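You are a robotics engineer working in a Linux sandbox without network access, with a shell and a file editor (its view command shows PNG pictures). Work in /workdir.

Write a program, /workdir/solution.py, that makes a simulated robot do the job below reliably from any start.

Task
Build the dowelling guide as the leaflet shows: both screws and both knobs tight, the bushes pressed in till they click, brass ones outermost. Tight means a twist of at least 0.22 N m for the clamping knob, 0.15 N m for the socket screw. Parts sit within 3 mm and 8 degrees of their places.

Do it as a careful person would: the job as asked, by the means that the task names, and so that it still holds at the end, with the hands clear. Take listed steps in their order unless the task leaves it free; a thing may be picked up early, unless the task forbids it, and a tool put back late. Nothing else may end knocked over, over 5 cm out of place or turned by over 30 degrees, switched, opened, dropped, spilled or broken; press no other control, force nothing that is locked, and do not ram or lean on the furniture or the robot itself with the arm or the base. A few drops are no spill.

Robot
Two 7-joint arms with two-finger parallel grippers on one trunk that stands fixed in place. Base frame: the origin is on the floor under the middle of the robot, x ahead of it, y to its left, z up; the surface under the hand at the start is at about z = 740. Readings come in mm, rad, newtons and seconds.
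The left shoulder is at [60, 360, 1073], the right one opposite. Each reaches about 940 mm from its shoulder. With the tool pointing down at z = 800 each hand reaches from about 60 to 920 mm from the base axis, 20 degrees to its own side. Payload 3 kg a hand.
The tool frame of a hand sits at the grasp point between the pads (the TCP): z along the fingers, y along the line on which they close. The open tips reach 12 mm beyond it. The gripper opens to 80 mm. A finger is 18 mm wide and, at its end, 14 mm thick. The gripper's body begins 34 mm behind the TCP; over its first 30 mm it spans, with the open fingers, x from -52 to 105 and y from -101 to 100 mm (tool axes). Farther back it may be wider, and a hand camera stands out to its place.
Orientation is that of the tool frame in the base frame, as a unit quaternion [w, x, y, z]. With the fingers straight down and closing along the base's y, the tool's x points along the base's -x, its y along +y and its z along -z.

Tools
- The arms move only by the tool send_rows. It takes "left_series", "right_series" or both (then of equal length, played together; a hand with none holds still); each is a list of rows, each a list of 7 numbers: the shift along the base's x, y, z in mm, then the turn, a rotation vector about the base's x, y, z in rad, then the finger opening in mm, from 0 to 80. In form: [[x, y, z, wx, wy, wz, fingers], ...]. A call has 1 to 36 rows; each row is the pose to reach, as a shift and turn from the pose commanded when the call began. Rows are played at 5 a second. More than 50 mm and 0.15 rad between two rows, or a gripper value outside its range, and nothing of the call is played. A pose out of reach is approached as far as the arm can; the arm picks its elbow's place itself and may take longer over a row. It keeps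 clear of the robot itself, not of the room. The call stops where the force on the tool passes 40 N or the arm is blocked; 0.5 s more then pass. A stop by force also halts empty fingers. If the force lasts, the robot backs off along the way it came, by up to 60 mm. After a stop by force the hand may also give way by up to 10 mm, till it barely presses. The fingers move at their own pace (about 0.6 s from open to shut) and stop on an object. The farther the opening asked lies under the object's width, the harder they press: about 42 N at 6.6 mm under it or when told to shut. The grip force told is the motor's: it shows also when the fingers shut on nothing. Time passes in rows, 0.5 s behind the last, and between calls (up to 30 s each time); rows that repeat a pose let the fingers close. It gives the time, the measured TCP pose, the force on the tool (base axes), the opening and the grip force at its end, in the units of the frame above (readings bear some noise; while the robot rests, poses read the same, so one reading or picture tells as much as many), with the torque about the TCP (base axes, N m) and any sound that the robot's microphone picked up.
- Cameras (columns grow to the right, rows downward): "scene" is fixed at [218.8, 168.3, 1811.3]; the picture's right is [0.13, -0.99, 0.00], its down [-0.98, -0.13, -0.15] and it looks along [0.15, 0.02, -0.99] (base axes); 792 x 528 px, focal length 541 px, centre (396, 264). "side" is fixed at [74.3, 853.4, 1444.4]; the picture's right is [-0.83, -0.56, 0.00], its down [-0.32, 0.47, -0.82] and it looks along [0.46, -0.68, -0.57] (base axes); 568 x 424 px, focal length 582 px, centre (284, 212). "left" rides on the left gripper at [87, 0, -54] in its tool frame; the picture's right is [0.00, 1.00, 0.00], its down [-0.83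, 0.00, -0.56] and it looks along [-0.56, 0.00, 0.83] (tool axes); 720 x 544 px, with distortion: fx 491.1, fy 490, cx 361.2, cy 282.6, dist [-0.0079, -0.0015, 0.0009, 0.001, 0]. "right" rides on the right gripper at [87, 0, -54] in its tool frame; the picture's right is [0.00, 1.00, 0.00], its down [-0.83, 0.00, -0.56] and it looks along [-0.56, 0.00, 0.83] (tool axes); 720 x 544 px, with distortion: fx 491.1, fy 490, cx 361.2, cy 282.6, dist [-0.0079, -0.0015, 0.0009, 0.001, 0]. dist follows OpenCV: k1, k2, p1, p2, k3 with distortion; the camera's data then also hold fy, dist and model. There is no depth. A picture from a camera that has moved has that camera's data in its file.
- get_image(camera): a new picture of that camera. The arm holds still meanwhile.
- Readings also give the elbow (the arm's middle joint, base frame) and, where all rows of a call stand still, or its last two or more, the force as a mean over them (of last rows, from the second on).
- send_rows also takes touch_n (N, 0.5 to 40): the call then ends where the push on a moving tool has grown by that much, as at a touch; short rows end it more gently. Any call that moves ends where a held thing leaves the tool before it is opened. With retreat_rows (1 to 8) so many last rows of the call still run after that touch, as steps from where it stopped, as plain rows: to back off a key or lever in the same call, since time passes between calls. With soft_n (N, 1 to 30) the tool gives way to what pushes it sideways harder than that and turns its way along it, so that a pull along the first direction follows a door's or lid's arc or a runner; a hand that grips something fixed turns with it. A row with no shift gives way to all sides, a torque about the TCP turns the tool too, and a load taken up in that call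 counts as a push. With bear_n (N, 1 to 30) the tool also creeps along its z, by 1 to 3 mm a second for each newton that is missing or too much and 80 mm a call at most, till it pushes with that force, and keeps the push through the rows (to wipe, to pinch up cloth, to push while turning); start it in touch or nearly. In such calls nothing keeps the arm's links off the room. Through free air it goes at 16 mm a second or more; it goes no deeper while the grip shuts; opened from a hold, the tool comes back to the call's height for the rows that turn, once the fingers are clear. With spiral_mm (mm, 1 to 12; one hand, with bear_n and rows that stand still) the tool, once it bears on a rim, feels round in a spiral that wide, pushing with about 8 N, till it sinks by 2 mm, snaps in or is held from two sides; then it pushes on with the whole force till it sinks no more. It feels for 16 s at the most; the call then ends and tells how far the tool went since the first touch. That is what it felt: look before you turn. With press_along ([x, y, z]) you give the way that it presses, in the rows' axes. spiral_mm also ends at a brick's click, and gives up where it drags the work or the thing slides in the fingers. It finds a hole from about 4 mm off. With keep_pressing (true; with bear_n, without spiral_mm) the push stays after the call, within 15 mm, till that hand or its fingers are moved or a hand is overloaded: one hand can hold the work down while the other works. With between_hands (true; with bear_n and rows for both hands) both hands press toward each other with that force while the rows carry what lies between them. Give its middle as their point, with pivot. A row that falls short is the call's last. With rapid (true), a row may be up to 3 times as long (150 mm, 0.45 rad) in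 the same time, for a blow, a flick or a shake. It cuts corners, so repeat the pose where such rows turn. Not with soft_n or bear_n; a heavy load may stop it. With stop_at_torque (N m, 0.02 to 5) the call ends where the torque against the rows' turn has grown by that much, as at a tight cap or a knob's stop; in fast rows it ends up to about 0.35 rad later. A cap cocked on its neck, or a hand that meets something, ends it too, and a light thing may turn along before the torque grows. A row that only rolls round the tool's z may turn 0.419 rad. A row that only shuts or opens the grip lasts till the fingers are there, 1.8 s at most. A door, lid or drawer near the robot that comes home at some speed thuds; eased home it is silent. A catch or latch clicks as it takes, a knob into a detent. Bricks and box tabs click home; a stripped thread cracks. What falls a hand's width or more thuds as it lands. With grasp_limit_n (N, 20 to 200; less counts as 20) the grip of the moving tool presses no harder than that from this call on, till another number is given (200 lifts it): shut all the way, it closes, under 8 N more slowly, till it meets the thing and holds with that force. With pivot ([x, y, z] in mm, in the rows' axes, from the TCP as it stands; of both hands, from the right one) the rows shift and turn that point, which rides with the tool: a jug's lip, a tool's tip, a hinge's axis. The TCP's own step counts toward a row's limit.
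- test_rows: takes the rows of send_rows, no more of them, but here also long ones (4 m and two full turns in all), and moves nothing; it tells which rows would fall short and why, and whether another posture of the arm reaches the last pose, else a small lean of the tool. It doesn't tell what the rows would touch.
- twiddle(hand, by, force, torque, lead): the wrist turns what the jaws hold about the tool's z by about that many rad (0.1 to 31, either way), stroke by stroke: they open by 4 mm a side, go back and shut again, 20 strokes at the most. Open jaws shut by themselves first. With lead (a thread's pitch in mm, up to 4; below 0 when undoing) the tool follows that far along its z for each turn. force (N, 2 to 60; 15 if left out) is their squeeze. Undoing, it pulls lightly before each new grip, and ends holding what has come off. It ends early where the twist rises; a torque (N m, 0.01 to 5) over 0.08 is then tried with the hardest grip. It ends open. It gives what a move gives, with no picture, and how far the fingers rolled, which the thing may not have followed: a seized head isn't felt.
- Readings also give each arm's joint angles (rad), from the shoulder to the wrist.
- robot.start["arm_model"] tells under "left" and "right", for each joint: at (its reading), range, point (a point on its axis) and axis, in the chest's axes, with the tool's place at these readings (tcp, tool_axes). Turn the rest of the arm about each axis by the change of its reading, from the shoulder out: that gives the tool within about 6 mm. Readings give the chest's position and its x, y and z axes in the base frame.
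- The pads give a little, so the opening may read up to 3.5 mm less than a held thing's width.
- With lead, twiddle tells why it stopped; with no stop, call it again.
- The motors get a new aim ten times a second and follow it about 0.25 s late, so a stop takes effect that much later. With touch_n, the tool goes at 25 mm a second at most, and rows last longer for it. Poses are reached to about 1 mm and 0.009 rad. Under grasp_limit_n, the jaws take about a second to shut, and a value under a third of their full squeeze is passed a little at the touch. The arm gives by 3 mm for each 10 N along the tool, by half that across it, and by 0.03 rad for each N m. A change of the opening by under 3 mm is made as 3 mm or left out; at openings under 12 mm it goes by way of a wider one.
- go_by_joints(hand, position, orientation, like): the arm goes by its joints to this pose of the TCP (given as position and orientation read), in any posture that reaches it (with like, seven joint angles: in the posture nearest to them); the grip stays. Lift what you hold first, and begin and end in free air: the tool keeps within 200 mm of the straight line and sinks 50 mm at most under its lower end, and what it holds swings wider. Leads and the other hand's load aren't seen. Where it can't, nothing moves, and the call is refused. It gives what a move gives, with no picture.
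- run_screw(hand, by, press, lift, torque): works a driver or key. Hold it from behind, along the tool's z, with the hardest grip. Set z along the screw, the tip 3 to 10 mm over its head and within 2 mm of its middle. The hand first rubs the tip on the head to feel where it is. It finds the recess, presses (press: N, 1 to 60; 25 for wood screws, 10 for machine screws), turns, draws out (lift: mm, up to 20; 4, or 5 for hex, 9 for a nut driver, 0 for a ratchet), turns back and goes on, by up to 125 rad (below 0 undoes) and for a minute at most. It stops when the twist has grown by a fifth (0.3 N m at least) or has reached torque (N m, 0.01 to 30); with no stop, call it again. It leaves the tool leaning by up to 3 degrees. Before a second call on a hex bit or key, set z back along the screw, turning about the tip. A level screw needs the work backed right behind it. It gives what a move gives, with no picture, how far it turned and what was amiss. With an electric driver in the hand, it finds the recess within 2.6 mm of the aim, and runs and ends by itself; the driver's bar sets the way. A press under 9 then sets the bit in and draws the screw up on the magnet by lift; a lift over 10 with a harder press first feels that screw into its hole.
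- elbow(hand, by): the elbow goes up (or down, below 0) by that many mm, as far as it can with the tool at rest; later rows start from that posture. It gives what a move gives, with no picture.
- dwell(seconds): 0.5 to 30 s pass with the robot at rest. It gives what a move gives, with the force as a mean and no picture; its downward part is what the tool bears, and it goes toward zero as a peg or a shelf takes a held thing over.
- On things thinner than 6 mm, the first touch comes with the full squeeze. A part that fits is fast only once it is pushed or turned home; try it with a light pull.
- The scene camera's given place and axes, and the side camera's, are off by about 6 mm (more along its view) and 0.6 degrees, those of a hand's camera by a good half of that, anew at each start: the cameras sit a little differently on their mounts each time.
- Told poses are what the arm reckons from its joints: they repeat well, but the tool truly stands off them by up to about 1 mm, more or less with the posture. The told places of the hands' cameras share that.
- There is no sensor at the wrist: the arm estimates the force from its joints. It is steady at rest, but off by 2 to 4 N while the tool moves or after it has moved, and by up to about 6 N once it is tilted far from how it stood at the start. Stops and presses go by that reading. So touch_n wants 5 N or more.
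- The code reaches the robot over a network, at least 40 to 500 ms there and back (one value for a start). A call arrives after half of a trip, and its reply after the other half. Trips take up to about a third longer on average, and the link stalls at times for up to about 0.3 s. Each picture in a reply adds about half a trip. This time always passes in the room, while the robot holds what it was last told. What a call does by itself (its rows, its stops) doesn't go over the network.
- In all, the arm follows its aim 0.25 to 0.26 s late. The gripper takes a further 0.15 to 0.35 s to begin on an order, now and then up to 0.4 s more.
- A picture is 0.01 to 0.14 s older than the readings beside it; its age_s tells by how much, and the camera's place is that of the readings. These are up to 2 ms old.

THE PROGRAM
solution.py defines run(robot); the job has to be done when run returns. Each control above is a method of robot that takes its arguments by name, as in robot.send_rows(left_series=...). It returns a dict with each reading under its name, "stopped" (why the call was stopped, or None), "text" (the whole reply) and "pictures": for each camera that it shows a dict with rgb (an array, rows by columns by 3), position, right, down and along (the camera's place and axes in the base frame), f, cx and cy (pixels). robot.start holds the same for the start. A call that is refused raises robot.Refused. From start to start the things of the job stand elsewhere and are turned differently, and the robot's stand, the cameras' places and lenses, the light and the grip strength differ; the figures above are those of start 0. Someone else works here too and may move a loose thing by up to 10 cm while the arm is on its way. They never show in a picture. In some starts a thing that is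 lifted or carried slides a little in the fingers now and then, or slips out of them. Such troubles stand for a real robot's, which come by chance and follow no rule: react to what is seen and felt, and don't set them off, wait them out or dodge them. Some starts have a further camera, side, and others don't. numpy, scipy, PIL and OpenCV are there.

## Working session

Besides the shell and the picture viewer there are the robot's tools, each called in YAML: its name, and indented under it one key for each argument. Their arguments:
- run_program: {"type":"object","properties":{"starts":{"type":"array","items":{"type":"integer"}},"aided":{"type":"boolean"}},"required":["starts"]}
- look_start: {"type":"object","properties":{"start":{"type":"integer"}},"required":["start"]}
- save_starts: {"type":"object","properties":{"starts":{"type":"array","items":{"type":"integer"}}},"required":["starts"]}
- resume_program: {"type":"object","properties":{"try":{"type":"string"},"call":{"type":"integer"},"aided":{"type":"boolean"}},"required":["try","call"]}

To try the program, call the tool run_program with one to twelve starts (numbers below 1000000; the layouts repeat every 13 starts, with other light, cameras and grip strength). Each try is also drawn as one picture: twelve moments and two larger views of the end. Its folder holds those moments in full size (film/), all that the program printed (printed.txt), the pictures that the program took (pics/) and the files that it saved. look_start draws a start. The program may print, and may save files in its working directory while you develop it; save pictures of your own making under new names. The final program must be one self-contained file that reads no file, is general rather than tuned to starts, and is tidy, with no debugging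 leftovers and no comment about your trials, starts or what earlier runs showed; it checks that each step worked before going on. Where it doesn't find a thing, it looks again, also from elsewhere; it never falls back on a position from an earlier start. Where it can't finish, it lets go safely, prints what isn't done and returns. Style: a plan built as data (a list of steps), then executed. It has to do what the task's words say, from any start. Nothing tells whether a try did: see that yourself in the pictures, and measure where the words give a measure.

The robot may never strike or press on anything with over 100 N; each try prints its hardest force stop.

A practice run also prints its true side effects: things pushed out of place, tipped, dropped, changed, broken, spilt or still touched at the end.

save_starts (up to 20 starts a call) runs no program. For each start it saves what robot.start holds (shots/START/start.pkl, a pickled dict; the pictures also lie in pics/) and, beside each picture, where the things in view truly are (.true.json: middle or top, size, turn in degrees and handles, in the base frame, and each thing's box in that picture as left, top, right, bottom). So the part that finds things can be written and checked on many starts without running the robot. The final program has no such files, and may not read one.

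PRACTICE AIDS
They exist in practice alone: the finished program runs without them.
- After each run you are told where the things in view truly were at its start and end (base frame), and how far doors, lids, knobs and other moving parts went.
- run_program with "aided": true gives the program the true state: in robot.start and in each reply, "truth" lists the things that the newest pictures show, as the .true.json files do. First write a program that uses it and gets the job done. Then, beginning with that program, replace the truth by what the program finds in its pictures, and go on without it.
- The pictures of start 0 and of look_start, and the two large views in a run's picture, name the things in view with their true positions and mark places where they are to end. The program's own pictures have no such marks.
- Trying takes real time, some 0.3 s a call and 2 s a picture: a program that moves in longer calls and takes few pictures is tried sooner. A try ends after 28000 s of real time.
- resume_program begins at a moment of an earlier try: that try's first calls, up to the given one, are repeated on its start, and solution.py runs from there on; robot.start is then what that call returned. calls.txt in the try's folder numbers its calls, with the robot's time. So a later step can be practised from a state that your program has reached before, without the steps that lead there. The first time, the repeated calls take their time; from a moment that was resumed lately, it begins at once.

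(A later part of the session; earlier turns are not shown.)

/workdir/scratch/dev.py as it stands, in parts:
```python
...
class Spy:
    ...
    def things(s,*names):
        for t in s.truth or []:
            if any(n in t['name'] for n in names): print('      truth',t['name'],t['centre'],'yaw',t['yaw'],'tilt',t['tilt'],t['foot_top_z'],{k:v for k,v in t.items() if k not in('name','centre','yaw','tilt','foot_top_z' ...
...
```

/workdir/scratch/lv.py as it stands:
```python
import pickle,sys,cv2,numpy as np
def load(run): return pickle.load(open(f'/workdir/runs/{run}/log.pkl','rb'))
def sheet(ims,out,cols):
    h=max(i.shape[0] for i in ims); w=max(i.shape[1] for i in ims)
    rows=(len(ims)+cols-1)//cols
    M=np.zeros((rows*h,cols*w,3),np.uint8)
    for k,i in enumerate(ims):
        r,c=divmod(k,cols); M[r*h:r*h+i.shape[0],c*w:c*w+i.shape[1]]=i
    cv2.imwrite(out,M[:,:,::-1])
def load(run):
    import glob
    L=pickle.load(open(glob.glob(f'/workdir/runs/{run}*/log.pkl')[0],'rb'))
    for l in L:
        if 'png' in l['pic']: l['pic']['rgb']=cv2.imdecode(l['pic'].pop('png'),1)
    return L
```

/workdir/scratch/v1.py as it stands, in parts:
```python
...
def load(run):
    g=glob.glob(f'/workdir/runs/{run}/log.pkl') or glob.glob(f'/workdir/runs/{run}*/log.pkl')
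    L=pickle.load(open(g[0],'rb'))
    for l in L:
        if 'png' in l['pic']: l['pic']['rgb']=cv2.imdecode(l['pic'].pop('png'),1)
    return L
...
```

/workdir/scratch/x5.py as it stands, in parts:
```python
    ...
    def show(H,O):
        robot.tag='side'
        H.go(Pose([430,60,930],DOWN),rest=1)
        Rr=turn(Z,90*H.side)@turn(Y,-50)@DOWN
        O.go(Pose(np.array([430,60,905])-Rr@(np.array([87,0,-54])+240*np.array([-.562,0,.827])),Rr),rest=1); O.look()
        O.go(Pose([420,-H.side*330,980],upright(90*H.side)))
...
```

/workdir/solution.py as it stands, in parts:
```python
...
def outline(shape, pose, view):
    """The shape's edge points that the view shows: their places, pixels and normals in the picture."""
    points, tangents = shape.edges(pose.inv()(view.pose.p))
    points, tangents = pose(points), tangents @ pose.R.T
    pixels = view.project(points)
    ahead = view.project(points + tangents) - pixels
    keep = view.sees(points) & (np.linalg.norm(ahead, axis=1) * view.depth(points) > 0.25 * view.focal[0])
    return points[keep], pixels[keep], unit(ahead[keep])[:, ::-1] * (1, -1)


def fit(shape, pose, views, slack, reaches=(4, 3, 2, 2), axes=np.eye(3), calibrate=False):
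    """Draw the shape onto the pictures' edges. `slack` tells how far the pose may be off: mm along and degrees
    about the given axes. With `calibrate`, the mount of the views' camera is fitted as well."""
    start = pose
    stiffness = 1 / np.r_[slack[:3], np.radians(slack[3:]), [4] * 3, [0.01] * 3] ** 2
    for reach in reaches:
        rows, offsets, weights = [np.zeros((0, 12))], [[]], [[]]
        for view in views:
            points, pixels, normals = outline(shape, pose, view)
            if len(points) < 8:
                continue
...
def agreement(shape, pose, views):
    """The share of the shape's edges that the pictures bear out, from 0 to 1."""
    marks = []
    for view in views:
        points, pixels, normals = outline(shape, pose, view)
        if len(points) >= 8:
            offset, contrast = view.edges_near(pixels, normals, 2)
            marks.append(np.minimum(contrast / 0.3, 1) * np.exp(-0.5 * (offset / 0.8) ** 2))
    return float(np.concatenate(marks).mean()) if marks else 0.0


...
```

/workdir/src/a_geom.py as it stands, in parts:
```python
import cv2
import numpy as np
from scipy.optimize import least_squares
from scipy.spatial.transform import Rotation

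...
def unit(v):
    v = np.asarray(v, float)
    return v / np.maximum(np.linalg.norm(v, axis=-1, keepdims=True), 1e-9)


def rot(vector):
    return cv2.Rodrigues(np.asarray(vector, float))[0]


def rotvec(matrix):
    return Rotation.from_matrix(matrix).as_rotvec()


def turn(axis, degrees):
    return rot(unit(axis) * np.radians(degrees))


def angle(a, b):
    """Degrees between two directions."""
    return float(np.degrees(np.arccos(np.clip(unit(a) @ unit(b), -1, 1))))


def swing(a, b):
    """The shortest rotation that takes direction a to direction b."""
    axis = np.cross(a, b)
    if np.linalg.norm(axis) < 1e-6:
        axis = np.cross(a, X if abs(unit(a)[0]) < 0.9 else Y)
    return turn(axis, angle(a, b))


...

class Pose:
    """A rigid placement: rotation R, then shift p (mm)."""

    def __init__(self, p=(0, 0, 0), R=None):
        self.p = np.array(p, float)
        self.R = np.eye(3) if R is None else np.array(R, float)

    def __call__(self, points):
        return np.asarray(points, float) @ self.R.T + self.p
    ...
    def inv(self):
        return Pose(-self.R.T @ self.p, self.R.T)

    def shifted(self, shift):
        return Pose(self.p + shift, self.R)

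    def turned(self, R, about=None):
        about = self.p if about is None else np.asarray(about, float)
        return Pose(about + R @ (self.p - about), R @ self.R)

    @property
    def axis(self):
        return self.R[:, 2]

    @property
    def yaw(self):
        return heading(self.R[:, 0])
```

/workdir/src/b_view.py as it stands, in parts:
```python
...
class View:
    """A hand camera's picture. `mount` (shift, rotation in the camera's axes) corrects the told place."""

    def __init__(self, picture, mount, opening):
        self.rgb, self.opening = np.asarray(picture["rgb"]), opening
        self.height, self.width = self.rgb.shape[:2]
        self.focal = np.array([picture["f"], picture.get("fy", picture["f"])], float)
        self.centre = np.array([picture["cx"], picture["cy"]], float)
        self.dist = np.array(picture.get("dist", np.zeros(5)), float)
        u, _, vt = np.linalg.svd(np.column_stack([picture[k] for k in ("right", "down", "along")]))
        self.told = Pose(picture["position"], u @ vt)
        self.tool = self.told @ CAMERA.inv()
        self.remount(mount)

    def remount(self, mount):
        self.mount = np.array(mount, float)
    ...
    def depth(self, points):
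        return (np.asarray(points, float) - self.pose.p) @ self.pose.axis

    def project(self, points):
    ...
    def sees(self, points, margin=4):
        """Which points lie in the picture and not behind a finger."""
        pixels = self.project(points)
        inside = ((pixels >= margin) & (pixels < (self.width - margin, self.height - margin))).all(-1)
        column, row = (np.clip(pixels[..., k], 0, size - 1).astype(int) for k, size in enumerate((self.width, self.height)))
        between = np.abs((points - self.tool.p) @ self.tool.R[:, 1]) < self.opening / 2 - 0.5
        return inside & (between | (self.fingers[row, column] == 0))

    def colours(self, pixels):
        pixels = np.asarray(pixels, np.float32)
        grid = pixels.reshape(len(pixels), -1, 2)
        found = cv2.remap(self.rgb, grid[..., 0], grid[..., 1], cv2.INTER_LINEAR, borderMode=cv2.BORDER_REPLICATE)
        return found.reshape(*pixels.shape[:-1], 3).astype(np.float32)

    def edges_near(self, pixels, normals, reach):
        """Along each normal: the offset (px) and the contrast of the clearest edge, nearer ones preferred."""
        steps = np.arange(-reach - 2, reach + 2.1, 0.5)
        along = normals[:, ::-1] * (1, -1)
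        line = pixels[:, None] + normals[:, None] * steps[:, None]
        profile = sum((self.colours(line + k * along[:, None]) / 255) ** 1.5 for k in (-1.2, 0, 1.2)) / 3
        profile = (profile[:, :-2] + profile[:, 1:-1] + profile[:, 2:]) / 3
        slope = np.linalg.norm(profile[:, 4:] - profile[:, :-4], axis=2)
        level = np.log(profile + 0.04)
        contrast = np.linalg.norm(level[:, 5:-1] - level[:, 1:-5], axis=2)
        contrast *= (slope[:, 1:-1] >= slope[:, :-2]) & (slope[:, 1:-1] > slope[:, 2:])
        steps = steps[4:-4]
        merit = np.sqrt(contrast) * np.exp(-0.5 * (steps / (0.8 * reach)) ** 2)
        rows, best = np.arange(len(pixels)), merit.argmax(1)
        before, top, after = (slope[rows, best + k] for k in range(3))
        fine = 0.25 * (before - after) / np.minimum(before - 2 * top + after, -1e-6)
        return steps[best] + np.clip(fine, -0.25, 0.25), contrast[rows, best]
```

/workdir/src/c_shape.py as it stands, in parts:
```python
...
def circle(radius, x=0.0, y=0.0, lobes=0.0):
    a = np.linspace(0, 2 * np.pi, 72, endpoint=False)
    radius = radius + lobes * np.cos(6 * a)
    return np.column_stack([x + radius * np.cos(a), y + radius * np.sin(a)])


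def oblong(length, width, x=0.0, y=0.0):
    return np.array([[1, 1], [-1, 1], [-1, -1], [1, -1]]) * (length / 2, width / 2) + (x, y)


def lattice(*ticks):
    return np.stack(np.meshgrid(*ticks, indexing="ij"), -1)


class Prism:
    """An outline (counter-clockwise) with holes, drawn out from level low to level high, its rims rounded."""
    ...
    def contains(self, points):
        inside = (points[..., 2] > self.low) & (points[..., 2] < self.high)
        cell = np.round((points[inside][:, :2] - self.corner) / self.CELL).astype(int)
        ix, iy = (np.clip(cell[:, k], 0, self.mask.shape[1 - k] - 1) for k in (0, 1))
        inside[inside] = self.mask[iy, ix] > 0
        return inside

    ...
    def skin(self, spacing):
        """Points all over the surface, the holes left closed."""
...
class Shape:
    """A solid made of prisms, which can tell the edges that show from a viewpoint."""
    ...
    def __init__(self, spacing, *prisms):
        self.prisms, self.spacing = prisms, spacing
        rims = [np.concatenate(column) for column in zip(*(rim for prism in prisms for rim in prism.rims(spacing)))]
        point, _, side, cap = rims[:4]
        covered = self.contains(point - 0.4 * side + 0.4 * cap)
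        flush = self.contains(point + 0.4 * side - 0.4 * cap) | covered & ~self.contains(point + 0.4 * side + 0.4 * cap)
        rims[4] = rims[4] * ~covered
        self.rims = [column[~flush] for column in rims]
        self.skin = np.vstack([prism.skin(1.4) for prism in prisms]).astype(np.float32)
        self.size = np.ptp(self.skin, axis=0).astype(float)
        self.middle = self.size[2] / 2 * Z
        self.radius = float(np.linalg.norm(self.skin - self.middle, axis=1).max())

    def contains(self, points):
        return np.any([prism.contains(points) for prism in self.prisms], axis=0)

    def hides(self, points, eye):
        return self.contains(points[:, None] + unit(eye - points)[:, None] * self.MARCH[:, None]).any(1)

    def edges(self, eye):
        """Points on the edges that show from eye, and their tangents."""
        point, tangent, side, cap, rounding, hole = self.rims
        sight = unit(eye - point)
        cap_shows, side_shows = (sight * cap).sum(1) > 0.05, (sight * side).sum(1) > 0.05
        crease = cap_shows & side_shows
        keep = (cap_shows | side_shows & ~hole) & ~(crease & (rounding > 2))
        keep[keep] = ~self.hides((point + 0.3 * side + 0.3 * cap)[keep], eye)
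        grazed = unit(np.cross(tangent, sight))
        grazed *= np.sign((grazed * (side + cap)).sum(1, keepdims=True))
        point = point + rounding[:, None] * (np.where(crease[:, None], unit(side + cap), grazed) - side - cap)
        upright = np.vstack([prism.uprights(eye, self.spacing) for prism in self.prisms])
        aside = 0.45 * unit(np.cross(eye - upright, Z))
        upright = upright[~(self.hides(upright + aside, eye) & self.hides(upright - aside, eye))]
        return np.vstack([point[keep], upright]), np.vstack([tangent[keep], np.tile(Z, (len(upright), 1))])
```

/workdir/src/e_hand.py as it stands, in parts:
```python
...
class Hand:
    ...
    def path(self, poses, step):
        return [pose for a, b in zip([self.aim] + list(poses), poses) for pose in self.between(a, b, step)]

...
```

View /workdir/scratch/m1.png

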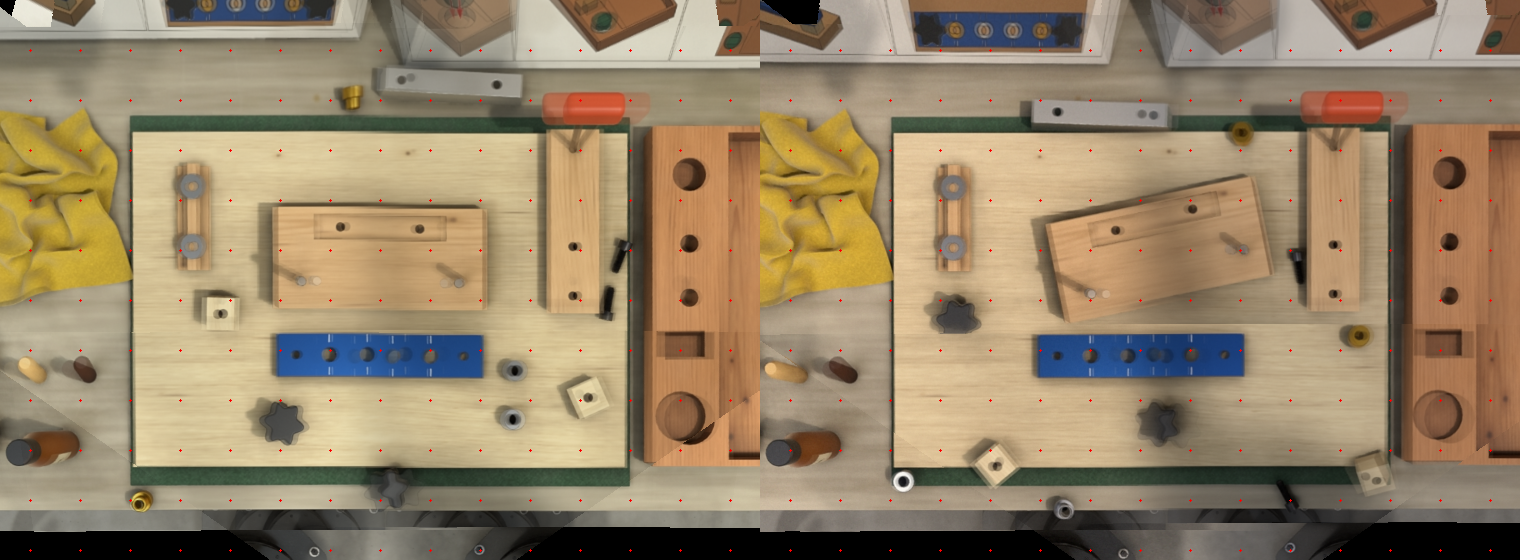

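```bash
cd /workdir; python3 - <<'EOF'
import re
p='src/b_view.py'; s=open(p).read()
s=s.replace('''    """A hand camera's picture. `mount` (shift, rotation in the camera's axes) corrects the told place."""

    def __init__(self, picture, mount, opening):
        self.rgb, self.opening = np.asarray(picture["rgb"]), opening
''','''    """A hand camera's picture. The hand's bias and its camera's mount (shift and rotation in the camera's
    axes) correct the told place; its white is the colour that the work board has in this camera."""

    def __init__(self, picture, hand):
        self.rgb, self.opening, self.white = np.asarray(picture["rgb"]), hand.width, hand.white
''')
s=s.replace('''Pose(picture["position"], u @ vt)''','''Pose(picture["position"] + hand.bias, u @ vt)''').replace("self.remount(mount)\n\n    def remount","self.remount(hand.mount)\n\n    def remount")
s=s.replace('''    def edges_near(self''','''    def tints(self, points):
        """Redness, yellowness and brightness at these points, as logarithms and relative to the board."""
        red, green, blue = np.moveaxis(np.log(self.colours(self.project(points)) + 6), -1, 0)
        return np.stack([red - green, green - blue, green], -1) - self.white

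    def edges_near(self''')
s+='''

class EdgeMap:
    """How clear an edge of each direction is round a point of a view, smeared by about 2 mm."""
    DIRECTIONS = 8

    def __init__(self, view, centre, radius):
        scale = view.focal[0] / view.depth(centre)
        self.size = 2 * int(1.5 * radius * scale) + 1
        self.corner = np.round(view.project(centre)) - self.size // 2
        pixels = lattice(np.arange(self.size), np.arange(self.size))[..., ::-1] + self.corner
        level = cv2.GaussianBlur(np.log((view.colours(pixels) / 255) ** 1.5 + 0.04), (0, 0), 0.8)
        dx, dy = (cv2.Sobel(level, cv2.CV_32F, *order, scale=0.3) for order in ((1, 0), (0, 1)))
        turns = np.arange(self.DIRECTIONS) * np.pi / self.DIRECTIONS
        across = [np.linalg.norm(float(np.cos(a)) * dx + float(np.sin(a)) * dy, axis=2) for a in turns]
        smear = np.ones((2 * round(0.7 * scale) + 1,) * 2)
        layers = [np.clip((across[k] - 1.5 * across[k - self.DIRECTIONS // 2]) / 0.3, 0, 1) for k in range(len(turns))]
        self.clarity = np.ravel([cv2.GaussianBlur(cv2.dilate(layer, smear), (0, 0), 0.7 * scale) for layer in layers])

    def total(self, pixels, normals, shifts):
        """The sum over the edge points, for each shift (px) of them all."""
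        direction = np.round(np.arctan2(normals[:, 1], normals[:, 0]) * self.DIRECTIONS / np.pi) % self.DIRECTIONS
        first = (direction * self.size ** 2 + np.round(pixels - self.corner) @ (1, self.size)).astype(int)
        return self.clarity.take(first[:, None] + (np.round(shifts) @ (1, self.size)).astype(int), mode="clip").sum(0)
'''
open(p,'w').write(s)

p='src/a_geom.py'; s=open(p).read()
s=s.replace("from scipy.optimize import least_squares\n","")
s=s.replace('''class Pose:''','''def lattice(*ticks):
    return np.stack(np.meshgrid(*ticks, indexing="ij"), -1)


class Pose:''')
s=s.replace('''    @property
    def yaw(self):''','''    @property
    def tilt(self):
        return angle(self.axis, Z)

    @property
    def yaw(self):''')
open(p,'w').write(s)

p='src/c_shape.py'; s=open(p).read()
s=s.replace('''def lattice(*ticks):
    return np.stack(np.meshgrid(*ticks, indexing="ij"), -1)


''','')
s=s.replace('''        self.size = np.ptp(self.skin, axis=0).astype(float)
        self.middle = self.size[2] / 2 * Z
''','''        self.sample = np.random.default_rng(0).permutation(self.skin)[:400].astype(float)
        self.middle = self.skin[:, 2].max() / 2 * Z
''')
s=s.replace('''    def edges(self, eye):''','''    def screens(self, points, eye):
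        """Like hides, for points of other things."""
        sight = unit(eye - points)
        nearest = ((self.middle - points) * sight).sum(1)
        close = np.linalg.norm(points + nearest[:, None] * sight - self.middle, axis=1) < self.radius
        runs = nearest[close, None] + np.arange(-self.radius, self.radius, 1.8)
        close[close] = (self.contains(points[close, None] + sight[close, None] * runs[..., None]) & (runs > 1.5)).any(1)
        return close

    def edges(self, eye):''')
open(p,'w').write(s)
EOF
cat > src/d_fit.py <<'EOF'


# ---------------------------------------------------------------- fitting shapes to pictures

def shown(points, view, others):
    """Which points the view shows, past the other things."""
    keep = view.sees(points)
    for other in others:
        local = other.pose.inv()
        keep[keep] = ~other.shape.screens(local(points[keep]), local(view.pose.p))
    return keep


def outline(shape, pose, view, others=()):
    """The shape's edge points that the view shows: their places, pixels and normals in the picture."""
    points, tangents = shape.edges(pose.inv()(view.pose.p))
    points, tangents = pose(points), tangents @ pose.R.T
    pixels = view.project(points)
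    ahead = view.project(points + tangents) - pixels
    keep = shown(points, view, others) & (np.linalg.norm(ahead, axis=1) * view.depth(points) > 0.25 * view.focal[0])
    return points[keep], pixels[keep], unit(ahead[keep])[:, ::-1] * (1, -1)


def fit(shape, pose, views, slack, reaches=(4, 3, 2, 2), others=(), axes=np.eye(3), calibrate=False):
    """Draw the shape onto the pictures' edges. `slack` tells how far the pose may be off: mm along and degrees
    about the given axes. With `calibrate`, the mount of the views' camera is fitted as well."""
    start = pose
    stiffness = 1 / np.r_[slack[:3], np.radians(slack[3:]), [4] * 3, [0.01] * 3] ** 2
    for reach in reaches:
        middle = pose(shape.middle)
        rows, offsets, weights = [np.zeros((0, 12))], [[]], [[]]
        for view in views:
            points, pixels, normals = outline(shape, pose, view, others)
            if len(points) < 8:
                continue
            offset, contrast = view.edges_near(pixels, normals, reach)
            local = (points - view.pose.p) @ view.pose.R
            slope = normals * view.focal / local[:, 2:]
            slope = np.column_stack([slope, -(slope * local[:, :2]).sum(1) / local[:, 2]])
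            pull = slope @ view.pose.R.T
            rows.append(np.hstack([pull @ axes, np.cross(points - middle, pull) @ axes, -slope, -np.cross(local, slope)]))
            offsets.append(offset)
            weights.append(np.minimum(contrast / 0.3, 1) ** 2 * min(1, 60 / len(points)))
        size = 12 if calibrate else 6
        rows, offsets, weights = np.vstack(rows)[:, :size], np.concatenate(offsets), np.concatenate(weights)
        moved = np.r_[(middle - start(shape.middle)) @ axes, rotvec(pose.R @ start.R.T) @ axes, views[0].mount]
        step = np.zeros(size)
        for scale in (reach, reach / 2, reach / 4, reach / 5):
            trusted = rows.T * weights / (1 + ((offsets - rows @ step) / scale) ** 2)
            step = np.linalg.solve(trusted @ rows + np.diag(stiffness[:size]),
                                   trusted @ offsets - (stiffness * moved)[:size])
        pose = pose.turned(rot(axes @ step[3:6]), middle).shifted(axes @ step[:3])
        if calibrate:
            for view in views:
                view.remount(moved[6:] + step[6:])
    return pose


def agreement(shape, pose, views, others=()):
    """The share of the shape's edges that the pictures bear out, from 0 to 1."""
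    marks = []
    for view in views:
        points, pixels, normals = outline(shape, pose, view, others)
        if len(points) >= 8:
            tolerance = max(1.0, 0.25 * view.focal[0] / view.depth(points).mean())
            offset, contrast = view.edges_near(pixels, normals, 2 * tolerance)
            marks.append(np.minimum(contrast / 0.3, 1) * np.exp(-0.5 * (offset / tolerance) ** 2))
    return float(np.concatenate(marks).mean()) if marks else 0.0
EOF
git -C /workdir status >/dev/null 2>&1 || (cd /workdir; git init -q . 2>/dev/null; printf 'runs\npics\nshots\nstart0\n__pycache__\n*.png\n' > .gitignore; git add -A >/dev/null 2>&1; git commit -qm start >/dev/null 2>&1; git log --oneline | head -2)
cat > scratch/t10.py <<'EOF'
import json
for f in ('000_side','000_scene'):
    import glob
    for g in glob.glob(f'/workdir/shots/0/pics/{f}.true.json')+glob.glob(f'/workdir/shots/0/{f}.true.json'):
        d=json.load(open(g))
        for t in (d if isinstance(d,list) else d['things']): print({k:v for k,v in t.items() if k!='box'})
        break
    break
EOF
python3 scratch/t10.py | cut -c1-200
```

```text
{'name': 'dowelling guide base', 'centre': [481.0, 115.0, 788.0], 'size': [216.0, 92.0, 72.0], 'yaw': -90.0, 'tilt': 0, 'foot_top_z': [752.0, 824.0]}
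{'name': 'aluminium stop bar', 'centre': [576.0, 126.0, 761.0], 'size': [140.0, 22.0, 18.0], 'yaw': -86.0, 'tilt': 0, 'foot_top_z': [752.0, 770.0]}
{'name': 'blue guide plate', 'centre': [382.0, 115.0, 757.0], 'size': [208.0, 40.0, 10.0], 'yaw': -90.0, 'tilt': 0, 'foot_top_z': [752.0, 762.0]}
{'name': 'spacer block', 'centre': [345.0, 270.0, 763.0], 'size': [30.0, 30.0, 22.0], 'yaw': -128.0, 'tilt': 0, 'foot_top_z': [752.0, 774.0]}
{'name': 'wide washer', 'centre': [492.0, 300.0, 767.0], 'size': [24.0, 24.0, 2.0], 'yaw': -90.0, 'tilt': 0, 'foot_top_z': [766.0, 768.0]}
{'name': 'spacer block', 'centre': [620.0, -22.0, 754.0], 'size': [30.0, 30.0, 22.0], 'yaw': 90.0, 'tilt': 0, 'foot_top_z': [743.0, 765.0]}
{'name': 'wide washer', 'centre': [548.0, 300.0, 767.0], 'size': [24.0, 24.0, 2.0], 'yaw': -90.0, 'tilt': 0, 'foot_top_z': [766.0, 768.0]}
{'name': 'clamping knob', 'centre': [423.0, 313.0, 765.0], 'size': [42.0, 37.0, 26.0], 'yaw': 9.0, 'tilt': 0, 'foot_top_z': [752.0, 778.0]}
{'name': 'socket screw', 'centre': [627.0, 123.0, 746.0], 'size': [13.0, 13.0, 32.0], 'yaw': 168.0, 'tilt': 89, 'foot_top_z': [740.0, 753.0]}
{'name': 'clamping knob', 'centre': [286.0, 197.0, 765.0], 'size': [42.0, 37.0, 26.0], 'yaw': -164.0, 'tilt': 0, 'foot_top_z': [752.0, 778.0]}
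{'name': 'socket screw', 'centre': [332.0, -100.0, 757.0], 'size': [13.0, 13.0, 32.0], 'yaw': -105.0, 'tilt': 82, 'foot_top_z': [747.0, 767.0]}
{'name': 'brass bush', 'centre': [265.0, 75.0, 753.0], 'size': [20.0, 20.0, 20.0], 'yaw': -3.0, 'tilt': 0, 'foot_top_z': [743.0, 762.0]}
{'name': 'steel bush', 'centre': [263.0, -12.0, 753.0], 'size': [20.0, 20.0, 20.0], 'yaw': 12.0, 'tilt': 0, 'foot_top_z': [743.0, 762.0]}
{'name': 'steel bush', 'centre': [530.0, 249.0, 762.0], 'size': [20.0, 20.0, 20.0], 'yaw': 71.0, 'tilt': 0, 'foot_top_z': [752.0, 771.0]}
{'name': 'brass bush', 'centre': [324.0, -6.0, 762.0], 'size': [20.0, 20.0, 20.0], 'yaw': -56.0, 'tilt': 0, 'foot_top_z': [752.0, 771.0]}
{'name': 't-handle hex key', 'centre': [582.0, -75.0, 810.0], 'size': [56.0, 16.0, 112.0], 'yaw': -90.0, 'tilt': 0, 'foot_top_z': [754.0, 866.0]}bash: git: command not found
```

```bash
cd /workdir; mv src/e_hand.py src/h_hand.py
python3 - <<'EOF'
p='src/a_geom.py'; s=open(p).read()
s=s.replace("import cv2\n","from dataclasses import dataclass\nfrom functools import cache\n\nimport cv2\n",1)
open(p,'w').write(s)
EOF
cat > src/e_kinds.py <<'EOF'


# ---------------------------------------------------------------- the things of the job

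TABLE = 740.0
ANY_SIDE = tuple(range(0, 360, 15))


@dataclass(frozen=True)
class Paint:
    """A colour as View.tints tells it."""
    red: float
    yellow: float
    spread: float
    darkest: float = -9.0
    brightest: float = 9.0

    def match(self, tints):
        off = np.hypot(tints[..., 0] - self.red, 0.6 * (tints[..., 1] - self.yellow)) / self.spread
        return np.exp(-0.5 * off ** 2) * (tints[..., 2] > self.darkest) * (tints[..., 2] < self.brightest)


@dataclass(frozen=True)
class Spot:
    """What gives a thing away from above: a patch of colour, its size, and its heights over the ground."""
    paint: Paint
    width: float
    length: float
    heights: tuple = (10,)


@dataclass(frozen=True)
class Grip:
    """A stretch from level low to level high that is `width` wide between two faces `span` long (0: it is round).
    The jaws may close from any of the sides (degrees about the thing's axis), or along the axis if there are none."""
    width: float
    low: float
    high: float
    sides: tuple = ANY_SIDE
    span: float = 0.0


@dataclass(frozen=True, eq=False)
class Kind:
    """A shape stands on its origin, its long side along y. It looks the same after `period` degrees (0: it is
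    round) and, if it `flips`, upside down. It mostly rests at one of the tilts; if it `tumbles`, at any."""
    name: str
    shape: Shape
    paint: Paint
    spot: Spot
    count: int = 1
    period: float = 180
    flips: bool = False
    tilts: tuple = (0,)
    tumbles: bool = False
    grips: tuple = ()


PLY, WOOD = Paint(0, 0, 0.035), Paint(0.115, 0.105, 0.045)
METAL, CHARCOAL = Paint(-0.09, -0.22, 0.05, -0.75), Paint(-0.1, -0.22, 0.08, -1.9, -0.6)
BLACK, SHADE = Paint(-0.05, -0.1, 0.2, brightest=-1.4), Paint(0.1, 0.1, 0.25, brightest=-0.7)
BLUE, RED, YELLOW = Paint(-0.82, -0.81, 0.3), Paint(0.75, 0.18, 0.2), Paint(0.16, 0.78, 0.17)


def bush(name, bore, paint):
    shape = Shape(1.5, Prism(circle(7), 0, 10, [circle(bore)], 0.8), Prism(circle(9.9), 10, 19.8, [circle(bore)], 0.8))
    return Kind(name, shape, paint, Spot(paint, 20, 20, (16,)), count=2, period=0, tilts=(0, 180), tumbles=True,
                grips=(Grip(19.8, 10.5, 19.3), Grip(14, 0.5, 9.5)))


BOARD = Kind("work board", Shape(8, Prism(oblong(370, 500), 0, 3), Prism(oblong(330, 490), 3, 12)),
             PLY, Spot(PLY, 330, 490))
BASE = Kind("base", Shape(3, Prism(oblong(92, 216), 0, 23, [circle(4.2, 28, y) for y in (-46, 46)]),
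                          Prism(oblong(92, 216), 23, 26, [oblong(23, 141, 28)]),
                          *(Prism(circle(4, -20, y), 26, 72, rounding=1) for y in (-86, 86))),
            WOOD, Spot(WOOD, 92, 216, (24,)), period=360)
STAND = Kind("stand", Shape(3, Prism(oblong(48, 168), 0, 22, [circle(4.2, 0, -69), circle(4.2, 0, -24), circle(3.7, 0, 65)])),
             WOOD, Spot(WOOD, 48, 168, (24,)), period=360)
REST = Kind("washer rest", Shape(3, Prism(oblong(32, 100), 0, 4), Prism(oblong(12, 100), 4, 14)), WOOD, Spot(WOOD, 32, 100))
PLATE = Kind("guide plate", Shape(3, Prism(oblong(40, 208), 0, 10, [circle(7.1, 0, y) for y in (-54, -18, 18, 54)]
                                           + [circle(4.3, 0, y) for y in (-86, 86)])),
             BLUE, Spot(BLUE, 40, 208), grips=(Grip(40, 0, 10, (0, 180), 208),))
BAR = Kind("stop bar", Shape(3, Prism(oblong(22, 140), 0, 18, [circle(4.4, 0, y) for y in (-46, 46)], 0.4)),
           METAL, Spot(METAL, 22, 140, (16,)), flips=True, tilts=(0, 90), grips=(Grip(22, 0, 18, (0, 180), 140),))
KEY = Kind("hex key", Shape(2, Prism(circle(3.2), 0, 96), Prism(oblong(16, 56), 96, 112, rounding=4)),
           RED, Spot(RED, 16, 56, (90, 10)), tilts=(0, 87), grips=(Grip(16, 99, 109, (0, 180), 40), Grip(6.4, 60, 95)))
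KNOB = Kind("knob", Shape(2, Prism(circle(9.1), 0, 13, [circle(4)], 0.5), Prism(circle(17.7, lobes=2.95), 13, 26, (), 1.5)),
            CHARCOAL, Spot(CHARCOAL, 36, 36, (24,)), count=2, period=60, tilts=(0, 180), tumbles=True,
            grips=(Grip(37, 14, 25, tuple(range(30, 360, 60)), 14), Grip(18.2, 0.5, 12.5)))
SCREW = Kind("socket screw", Shape(1.5, Prism(circle(4), 0, 24, (), 0.5), Prism(circle(6.5), 24, 32, [circle(3.2)], 0.5)),
             BLACK, Spot(BLACK, 10, 32, (10,)), count=2, period=0, tilts=(84,), tumbles=True,
             grips=(Grip(13, 24.5, 31.5), Grip(8, 1, 23), Grip(32, 0, 32, (), 7)))
WASHER = Kind("washer", Shape(1.5, Prism(circle(12), 0, 2, [circle(4.4)], 0.3)), METAL, Spot(METAL, 24, 24, (3,)),
              count=2, period=0, flips=True, tumbles=True, grips=(Grip(24, 0, 2),))
BRASS, STEEL = bush("brass bush", 4, YELLOW), bush("steel bush", 5, Paint(-0.09, -0.22, 0.06, -1.4))
SPACER = Kind("spacer", Shape(2, Prism(oblong(30, 30), 0, 22, [circle(4.4)], 0.3)), Paint(0, 0, 0.07), Spot(SHADE, 9, 9, (24,)),
              count=2, period=90, flips=True, tumbles=True, grips=(Grip(30, 0, 22, (0, 90, 180, 270), 30),))
KINDS = (BOARD, BASE, STAND, REST, PLATE, BAR, KEY, KNOB, BRASS, WASHER, STEEL, SCREW, SPACER)


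@dataclass(eq=False)
class Thing:
    kind: Kind
    pose: Pose
    seated: bool = False

    @property
    def shape(self):
        return self.kind.shape

    @property
    def middle(self):
        return self.pose(self.shape.middle)
EOF
cat > src/f_world.py <<'EOF'


# ---------------------------------------------------------------- the work place

class Relief:
    """The height of everything on the table, in cells of 1 mm."""
    CORNER, SIZE = np.array([60, -620]), (860, 1240)

    def __init__(self, heights=None):
        self.heights = np.full(self.SIZE, TABLE, np.float32) if heights is None else heights.copy()
        self.swollen = {0: self.heights}

    @classmethod
    def cells(cls, points):
        return tuple(np.clip(points[..., k] - cls.CORNER[k] + 0.5, 0, cls.SIZE[k] - 1).astype(np.intp) for k in (0, 1))

    @classmethod
    def ground_plan(cls, step=1):
        return lattice(np.arange(0, cls.SIZE[0], step), np.arange(0, cls.SIZE[1], step)) + cls.CORNER.astype(float)

    def add(self, points):
        np.maximum.at(self.heights, self.cells(points), points[:, 2].astype(np.float32))

    def at(self, points, margin=1):
        """The greatest height within the margin of each point."""
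        if margin not in self.swollen:
            self.swollen[margin] = cv2.dilate(self.heights, disc(margin))
        return self.swollen[margin][self.cells(points)]

    def gap(self, points, margin):
        return (points[..., 2] - self.at(points, margin)).min(-1)


def disc(radius):
    offsets = np.arange(-int(radius + 0.5), int(radius + 0.5) + 1)
    return (np.linalg.norm(lattice(offsets, offsets), axis=2) <= radius + 0.5).astype(np.uint8)


def stereo(a, b):
    """Points on the surfaces that two views, side by side, both show."""
    right = unit(b.pose.p - a.pose.p)
    if right @ a.pose.R[:, 0] < 0:
        return stereo(b, a)
    down = unit(np.cross(a.pose.axis, right))
    pixels = lattice(np.arange(a.height), np.arange(a.width))[..., ::-1]
    rays = (pixels - a.centre) / a.focal[0] @ (right, down) + np.cross(right, down)
    least, span, textures, seen = 32, 128, [], []
    for view in (a, b):
        points = view.pose.p + 400 * rays
        level = np.log(view.colours(view.project(points)) + 12)
        level = np.pad(level - cv2.GaussianBlur(level, (0, 0), 6), ((0, 0), (least + span, 0), (0, 0)))
        textures.append(np.clip(128 + 400 * level, 0, 255).astype(np.uint8))
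        seen.append(view.sees(points, 2))
    matcher = cv2.StereoSGBM_create(least, span, 5, P1=600, P2=2400, disp12MaxDiff=1, uniquenessRatio=12,
                                    speckleWindowSize=120, speckleRange=1, mode=cv2.STEREO_SGBM_MODE_SGBM_3WAY)
    parallax = matcher.compute(*textures)[:, least + span:] / 16
    column = np.round(pixels[..., 0] - parallax).astype(int)
    good = (parallax > least + 1) & seen[0] & (column >= 0) & seen[1][pixels[..., 1], np.clip(column, 0, a.width - 1)]
    return a.pose.p + rays[good] * (a.focal[0] * np.linalg.norm(b.pose.p - a.pose.p) / parallax[good, None])


def leaning_sheets(points):
    """The heights of the flat sheets that lean away from the robot, such as the leaflets."""
    plan, heights = Relief.ground_plan(), Relief().heights
    points, random = points[points[:, 2] > TABLE + 40][::5], np.random.default_rng(0)
    while len(points) > 1500:
        corners = points[random.integers(len(points), size=(400, 3))]
        normals = unit(np.cross(corners[:, 1] - corners[:, 0], corners[:, 2] - corners[:, 0]))
        on = max((np.abs((points - p) @ n) < 2 for p, n in zip(corners[:, 0], normals) if -0.6 < n[0] * n[2] < -0.25),
                 key=np.sum, default=np.zeros(1))
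        if on.sum() < 1500:
            break
        middle = points[on].mean(0)
        normal = np.linalg.eigh(np.cov(points[on].T))[1][:, 0]
        first, last = np.percentile(points[on, 1], (1, 99))
        level = middle[2] - (plan - middle[:2]) @ normal[:2] / normal[2]
        within = (plan[..., 1] > first - 12) & (plan[..., 1] < last + 12)
        heights = np.maximum(heights, np.where(within, np.minimum(level, TABLE + 330), 0)).astype(np.float32)
        points = points[np.abs((points - middle) @ normal) > 5]
    return heights


class World:
    """The things of the job as last seen, and the clutter round them."""

    def __init__(self):
        self.things = []
        self.clutter = Relief().heights

    def all(self, kind):
        return [thing for thing in self.things if thing.kind is kind]

    def the(self, kind):
        return self.all(kind)[0]

    def beside(self, *things):
        return [other for other in self.things if other not in things and other.kind is not BOARD]

    def relief(self, *without):
        relief = Relief(self.clutter)
        for thing in self.things:
            if thing not in without:
                relief.add(thing.pose(thing.shape.skin))
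        return relief

    def ground(self):
        """The relief of all that a loose part may rest on."""
        return self.relief(*(thing for thing in self.things if thing.kind.grips and not thing.seated))

    def update(self, thing, pose):
        """What is seated goes with the base."""
        if thing.kind is BASE:
            for rider in self.things:
                if rider.seated:
                    rider.pose = pose @ thing.pose.inv() @ rider.pose
        thing.pose = pose
EOF
cat > src/g_find.py <<'EOF'


# ---------------------------------------------------------------- finding things

SURE, LIKELY = 0.55, 0.3    # merits at which a search ends, and under which a thing is not believed


def merit(kind, pose, views, others):
    """How well edges and colour bear out that the thing is there, from 0 to 1."""
    points, matches = pose(kind.shape.sample), []
    for view in views:
        showing = ~kind.shape.hides(kind.shape.sample, pose.inv()(view.pose.p)) & shown(points, view, others)
        if showing.any():
            matches.extend(kind.paint.match(view.tints(points[showing])))
    return agreement(kind.shape, pose, views, others) * min(1, sum(matches) / (0.35 * len(matches) + 1))


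def facing(views, point, most=4):
    """The nearest of the views that show the point."""
    return sorted((view for view in views if view.sees(point[None], 20)[0]), key=lambda view: view.depth(point))[:most]


def attitudes(kind, tilt, yaw):
    """The ways that a thing may be turned at this tilt. A long one is known to lie at about the yaw."""
    step = min(15.0, 230 / kind.shape.radius)
    if kind.shape.radius > 40:
        yaws, spins = [yaw + flip + off for flip in (0, 180) for off in np.arange(-7, 7.1, step)], [0]
    else:
        yaws = np.linspace(0, 360, 1 + int(360 / step * np.sin(np.radians(tilt))), endpoint=False)
        spins = np.arange(0, kind.period, step) if kind.period else [0]
    return [turn(Z, yaw) @ turn(Y, tilt) @ turn(Z, spin) for yaw in yaws for spin in spins]


def settle(kind, pose, views, ground, others, slack=3.0):
    """Fit a thing to the views; if it turns out to stand flat on the ground, make use of that."""
    lean = 12 if kind.tumbles else 2 if kind.grips else 0.01
    pose = fit(kind.shape, pose, views, (slack, slack, 2 if kind.grips else 0.01, lean, lean, 10), (6, 4, 3, 2), others)
    if kind.grips and min(pose.tilt, 180 - pose.tilt) < 5:
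        flat = pose.turned(swing(pose.axis, Z * np.sign(pose.axis[2])), pose(kind.shape.middle))
        drop = ground.gap(flat(kind.shape.sample), 1)
        if abs(drop) < 2.5:
            return fit(kind.shape, flat.shifted(-drop * Z), views, (2, 2, 0.01, 0.01, 0.01, 5), (3, 2), others)
    return pose


def search(kind, place, yaw, tilts, views, ground, others):
    """The best pose, and its merit, for a thing whose spot lies within about 10 mm of the place."""
    shape = kind.shape
    views = facing(views, place)
    if len(views) < 2:
        return 0.0, None
    around = ground.at(place + np.pad(lattice(*[np.linspace(-25, 25, 7)] * 2), ((0, 0), (0, 0), (0, 1))))
    levels = np.arange(around.min(), around.max() + 1.6, 3)[:12] if kind.grips else [np.median(around)]
    if kind is KEY:
        levels = np.r_[levels, TABLE + 14]
    shifts = lattice(np.arange(-10, 11, 2), np.arange(-10, 11, 2), np.subtract(levels, levels[0])).reshape(-1, 3)
    anchor = 104 * Z if kind is KEY else shape.middle
    maps, guesses = [EdgeMap(view, place, shape.radius + np.linalg.norm(anchor - shape.middle) + 20) for view in views], []
    for R in (R for tilt in tilts for R in attitudes(kind, tilt, yaw)):
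        pose = Pose((*(place - R @ anchor)[:2], levels[0] - (shape.sample @ R[2]).min()), R)
        total, count = np.zeros(len(shifts)), 10
        for view, edges in zip(views, maps):
            _, pixels, normals = outline(shape, pose, view)
            total += edges.total(pixels, normals, view.project(pose(anchor) + shifts) - view.project(pose(anchor)))
            count += len(pixels)
        guesses.append((total.max() / count, pose.shifted(shifts[total.argmax()])))
    poses = [settle(kind, pose, views, ground, others) for _, pose in sorted(guesses, key=lambda guess: -guess[0])[:3]]
    return max(((merit(kind, pose, views, others), pose) for pose in poses), key=lambda found: found[0])


def peaks(share, width, length, most):
    """Cells (2 mm) where a map shows a patch of this size, the clearest first, with the patch's yaw."""
    border = 4 + 0.1 * width
    ticks = np.arange(-int(np.hypot(width, length) / 4 + border), int(np.hypot(width, length) / 4 + border) + 1) * 2.0
    yaws, responses = np.arange(0, 180, 6 if length > width else 180), []
    for yaw in yaws:
        x, y = np.moveaxis(np.abs(lattice(ticks, ticks) @ turn(Z, yaw)[:2, :2]), -1, 0)
        outside = np.maximum(x - width / 2, y - length / 2) if length > width else np.hypot(x, y) - width / 2
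        core, ring = outside <= 0, (outside > 2) & (outside <= 2 + border)
        responses.append(cv2.filter2D(share, -1, (core / core.sum() - ring / ring.sum()).astype(np.float32)))
    best, found = np.max(responses, 0), []
    while len(found) < most and best.max() > 0.08:
        cell = np.unravel_index(best.argmax(), best.shape)
        found.append((cell, yaws[np.argmax([response[cell] for response in responses])]))
        cv2.circle(best, cell[::-1], int(4 + length / 5), 0, -1)
    return found


class Survey:
    """Brings the world up to date from pairs of views that cover the work place."""

    def __init__(self, world, pairs):
        self.world, self.views = world, [view for pair in pairs for view in pair]
        self.plan = Relief.ground_plan(2)
        points = np.vstack([stereo(*pair) for pair in pairs])
        self.sheets = leaning_sheets(points)
        scan = Relief()
        scan.add(points[(points[:, 2] < TABLE + 200) & (points[:, 2] > TABLE)])
        self.scan = cv2.medianBlur(cv2.dilate(scan.heights, np.ones((2, 2))), 5)

    def run(self, kinds):
        """Tells the kinds of which some are missing."""
        world = self.world
        world.clutter = self.sheets
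        known, world.things = world.things, [thing for thing in world.things if thing.seated or thing.kind not in kinds]
        for thorough in (False, True):
            for kind in kinds:
                if len(world.all(kind)) < kind.count:
                    self.find(kind, [thing for thing in known if thing not in world.things], thorough)
        explained = cv2.dilate(world.relief().heights, disc(8))
        world.clutter = np.maximum(self.sheets, np.where(self.scan > explained + 9, self.scan, 0)).astype(np.float32)
        return [kind for kind in kinds if len(world.all(kind)) < kind.count]

    def painted(self, paint, surface):
        """For each cell of the surface: the share of the views that show the paint there."""
        points, total, count = np.dstack([self.plan, surface]), 0, 0.3
        for view in self.views:
            seen = view.sees(points)
            total, count = total + seen * paint.match(view.tints(points)), count + seen
        return total / count

    def hints(self, kind, ground, thorough):
        """Places and yaws where the thing may be: patches of its colour, and bumps that nothing explains."""
        floor, tops = ground.at(self.plan), self.world.relief().at(self.plan, 3)
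        free = (self.sheets[::2, ::2] <= TABLE) & (tops < floor + 13)
        spot, most = kind.spot, kind.count + (4 if thorough else 2)
        maps = [(self.painted(spot.paint, floor + height), spot.width, spot.length, height) for height in spot.heights]
        if thorough and kind.tumbles:
            maps.append((np.clip((self.scan[::2, ::2] - tops) / 12, 0, 1), *[1.3 * kind.shape.radius] * 2, 10))
        for share, width, length, height in maps:
            for cell, yaw in peaks((share * free).astype(np.float32), width, length, most):
                yield np.r_[self.plan[cell], floor[cell] + height], yaw

    def find(self, kind, strays, thorough):
        world, ground, found = self.world, self.world.ground(), []
        tilts = np.arange(0, 91 if kind.flips else 181, 15) if thorough and kind.tumbles else kind.tilts
        for place, yaw in self.hints(kind, ground, thorough):
            found.append(search(kind, place, yaw, tilts, self.views, ground, world.beside()))
            if sum(worth > SURE for worth, _ in found) + len(world.all(kind)) >= kind.count:
                break
        for worth, pose in sorted(found, key=lambda entry: -entry[0]):
            if worth > (LIKELY if thorough else SURE) and len(world.all(kind)) < kind.count and self.vacant(kind, pose):
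                thing = next((stray for stray in strays if stray.kind is kind and not kind.tumbles), Thing(kind, pose))
                world.update(thing, pose)
                world.things.append(thing)

    def vacant(self, kind, pose):
        points = pose(kind.shape.sample)
        return all(other.shape.contains(other.pose.inv()(points)).mean() < 0.2 for other in self.world.beside())
EOF
cat > scratch/v1.py <<'EOF'
import sys,glob,time; sys.path.insert(0,'/workdir/scratch')
from lv import *
import cv2; cv2.setNumThreads(1)
for f in sorted(glob.glob('/workdir/src/[a-i]_*.py')): exec(compile(open(f).read(),f,'exec'))
from types import SimpleNamespace as NS
np.set_printoptions(suppress=True,linewidth=200,precision=2)
def draw(v,shape,pose,s=3,pad=15,size=None,others=()):
    P,uv,_=outline(shape,pose,v,others)
    if len(P)<2: return np.zeros((10,10,3),np.uint8)
    lo=np.maximum(uv.min(0).astype(int)-pad,0); hi=np.minimum(uv.max(0).astype(int)+pad,(v.width,v.height))
    if (hi<=lo+2).any(): return np.zeros((10,10,3),np.uint8)
    if size: s=size/max(hi-lo)
    im=cv2.resize(v.rgb[lo[1]:hi[1],lo[0]:hi[0]],None,fx=s,fy=s,interpolation=cv2.INTER_CUBIC)
    for q in ((uv-lo+0.5)*s-0.5): cv2.circle(im,(int(round(q[0]*16)),int(round(q[1]*16))),10,(0,255,0),-1,cv2.LINE_AA,4)
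    return im
def load(run):
    g=glob.glob(f'/workdir/runs/{run}/log.pkl') or glob.glob(f'/workdir/runs/{run}*/log.pkl')
    L=pickle.load(open(g[0],'rb'))
    for l in L:
        if 'png' in l['pic']: l['pic']['rgb']=cv2.imdecode(l['pic'].pop('png'),1)
    return L
def mkview(l,mount=np.zeros(6),bias=np.zeros(3),white=np.array([.11,.23,5.2])):
    v=View(l['pic'],NS(width=l['st'][l['cam']+'_grip_width'],mount=mount,bias=bias,white=white)); v.cam=l['cam']; v.tag=l['tag']; return v
def truths(L):
    T={}
    for l in L:
        for t in l['truth'] or []: T[(t['name'],tuple(np.round(np.array(t['centre'])/8)))]=t
    return list(T.values())
RUN={k:(f'015_start{k}' if k in(1,2,3,10) else f'016_start{k}') for k in range(13)}
C={0:(382,115),1:(432,65),2:(482,-85),3:(382,115),4:(0,0),5:(432,65),6:(432,-35),7:(432,65),8:(482,-85),9:(482,-35),10:(432,15),11:(382,65),12:(482,-85)}
def oldsurvey(k):
    M=pickle.load(open('/workdir/scratch/mounts.pkl','rb')); L=load(RUN[k]); cal={}
    for h in('left','right'):
        V=[mkview(l,M[k,h],white=np.zeros(3)) for l in L if l['cam']==h and l['tag']=='calib']
        p=fit(PLATE.shape,Pose([*C[k],752]),V,(20,20,.01,.01,.01,5),(10,6,4,3,2))
        ring=p(np.array([(x,y,0) for x in(-45,-35,35) for y in range(-100,101,10)]))
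        cal[h]=(p,np.median(np.vstack([v.tints(ring[v.sees(ring)]) for v in V]),0))
    mid=(cal['left'][0].p+cal['right'][0].p)/2
    V=[mkview(l,M[k,l['cam']],mid-cal[l['cam']][0].p,cal[l['cam']][1]) for l in L if l['tag'] in('far','near')]
    return L,list(zip(V[::2],V[1::2]))
NAMES={'work board':'board','base':'guide base','stand':'stand','washer rest':'rest','guide plate':'blue','stop bar':'stop bar','hex key':'hex key','knob':'knob','socket screw':'socket screw','washer':'wide washer','brass bush':'brass','steel bush':'steel','spacer':'spacer'}
EOF
cat > scratch/t11.py <<'EOF'
exec(open('/workdir/scratch/v1.py').read())
_s=search; LOG=[]
def search(kind,place,yaw,tilts,*a):
    t=time.time(); r=_s(kind,place,yaw,tilts,*a); LOG.append((kind,place,len(tilts)>2,r,time.time()-t)); return r
for k in map(int,sys.argv[1:]):
    LOG.clear(); L,pairs=oldsurvey(k); T=truths(L); t0=time.time(); W=World(); S=Survey(W,pairs); t1=time.time()
    miss=S.run(KINDS)
    print('==',k,'missing',[m.name for m in miss],f'{t1-t0:.1f}s {time.time()-t1:.1f}s search {sum(l[4] for l in LOG):.1f}')
    s=''
    for th in W.things:
        w=[l[3][0] for l in LOG if l[3][1] is th.pose][0]
        c=[t for t in T if NAMES[th.kind.name] in t['name']]
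        e=''
        if c:
            t=min(c,key=lambda t:np.linalg.norm(t['centre']-th.middle)); d=th.middle-t['centre']
            e=f" e{np.linalg.norm(d):.1f}"+(f" t{th.pose.tilt:.0f}/{t['tilt']}" if t['tilt'] or th.pose.tilt>1 else '')
        elif th.kind.tumbles: e=f' t{th.pose.tilt:.0f}'
        s+=f"{th.kind.name.split()[-1] if 'bush' not in th.kind.name else th.kind.name[:5]} {w:.2f}{e}; "
    print(s)
    print('  rejected',[(l[0].name[:6],int(l[2]),round(l[3][0],2)) for l in LOG if l[3][0]>0.15 and not any(l[3][1] is th.pose for th in W.things)])
    pickle.dump(([(th.kind.name,th.pose.p,th.pose.R) for th in W.things],W.clutter),open(f'/workdir/scratch/w{k}.pkl','wb'))
    if len(sys.argv)==2:
        cm=lambda h:cv2.applyColorMap(np.clip((h[750:100:-1,1100:140:-1]-735)*2.5,0,255).astype(np.uint8),cv2.COLORMAP_TURBO)[...,::-1]
        sheet([cm(S.scan),cm(W.relief().heights)],'/workdir/scratch/m1.png',2)
        sheet([draw(facing(S.views,th.middle)[0],th.shape,th.pose,size=230) for th in W.things],'/workdir/scratch/m2.png',7)
EOF
python3 scratch/t11.py 1
```

```text
== 1 missing ['work board', 'base', 'stand', 'guide plate', 'steel bush', 'socket screw'] 1.1s 86.7s search 73.4
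knob 0.85 e0.6; screw 0.69 e1.4 t88/90; rest 0.53; bar 0.57 e283.5 t99/0; key 0.31 e72.9 t87/0; knob 0.54 e108.0 t105/0; brass 0.41 e390.4 t94/0; brass 0.37 e408.4 t56/0; washer 0.55 e335.9 t76/0; washer 0.43 e259.6 t76/0; spacer 0.59 e97.0 t78/0; spacer 0.45 e216.5 t90/0; 
  rejected [('work b', 0, 0.27), ('work b', 0, 0.19), ('washer', 0, 0.48), ('washer', 0, 0.53), ('stop b', 0, 0.37), ('hex ke', 0, np.float64(0.31)), ('brass ', 0, 0.29), ('brass ', 0, 0.34), ('washer', 0, 0.31), ('washer', 0, 0.35), ('washer', 0, 0.25), ('socket', 0, np.float64(0.38)), ('spacer', 0, np.float64(0.26)), ('spacer', 0, np.float64(0.39)), ('work b', 0, 0.27), ('work b', 0, 0.19), ('work b', 0, 0.22), ('washer', 0, 0.48), ('stop b', 0, 0.37), ('knob', 1, 0.41), ('brass ', 1, np.float64(0.28)), ('brass ', 1, 0.36), ('washer', 1, np.float64(0.24)), ('socket', 1, 0.69), ('spacer', 1, np.float64(0.33)), ('spacer', 1, 0.39), ('spacer', 1, np.float64(0.27)), ('spacer', 1, 0.4)]Traceback (most recent call last):
  File "/workdir/scratch/t11.py", line 25, in <module>
    sheet([draw(facing(S.views,th.middle)[0],th.shape,th.pose,size=230) for th in W.things],'/workdir/scratch/m2.png',7)
                ~~~~~~~~~~~~~~~~~~~~~~~~~^^^
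IndexError: list index out of range
```

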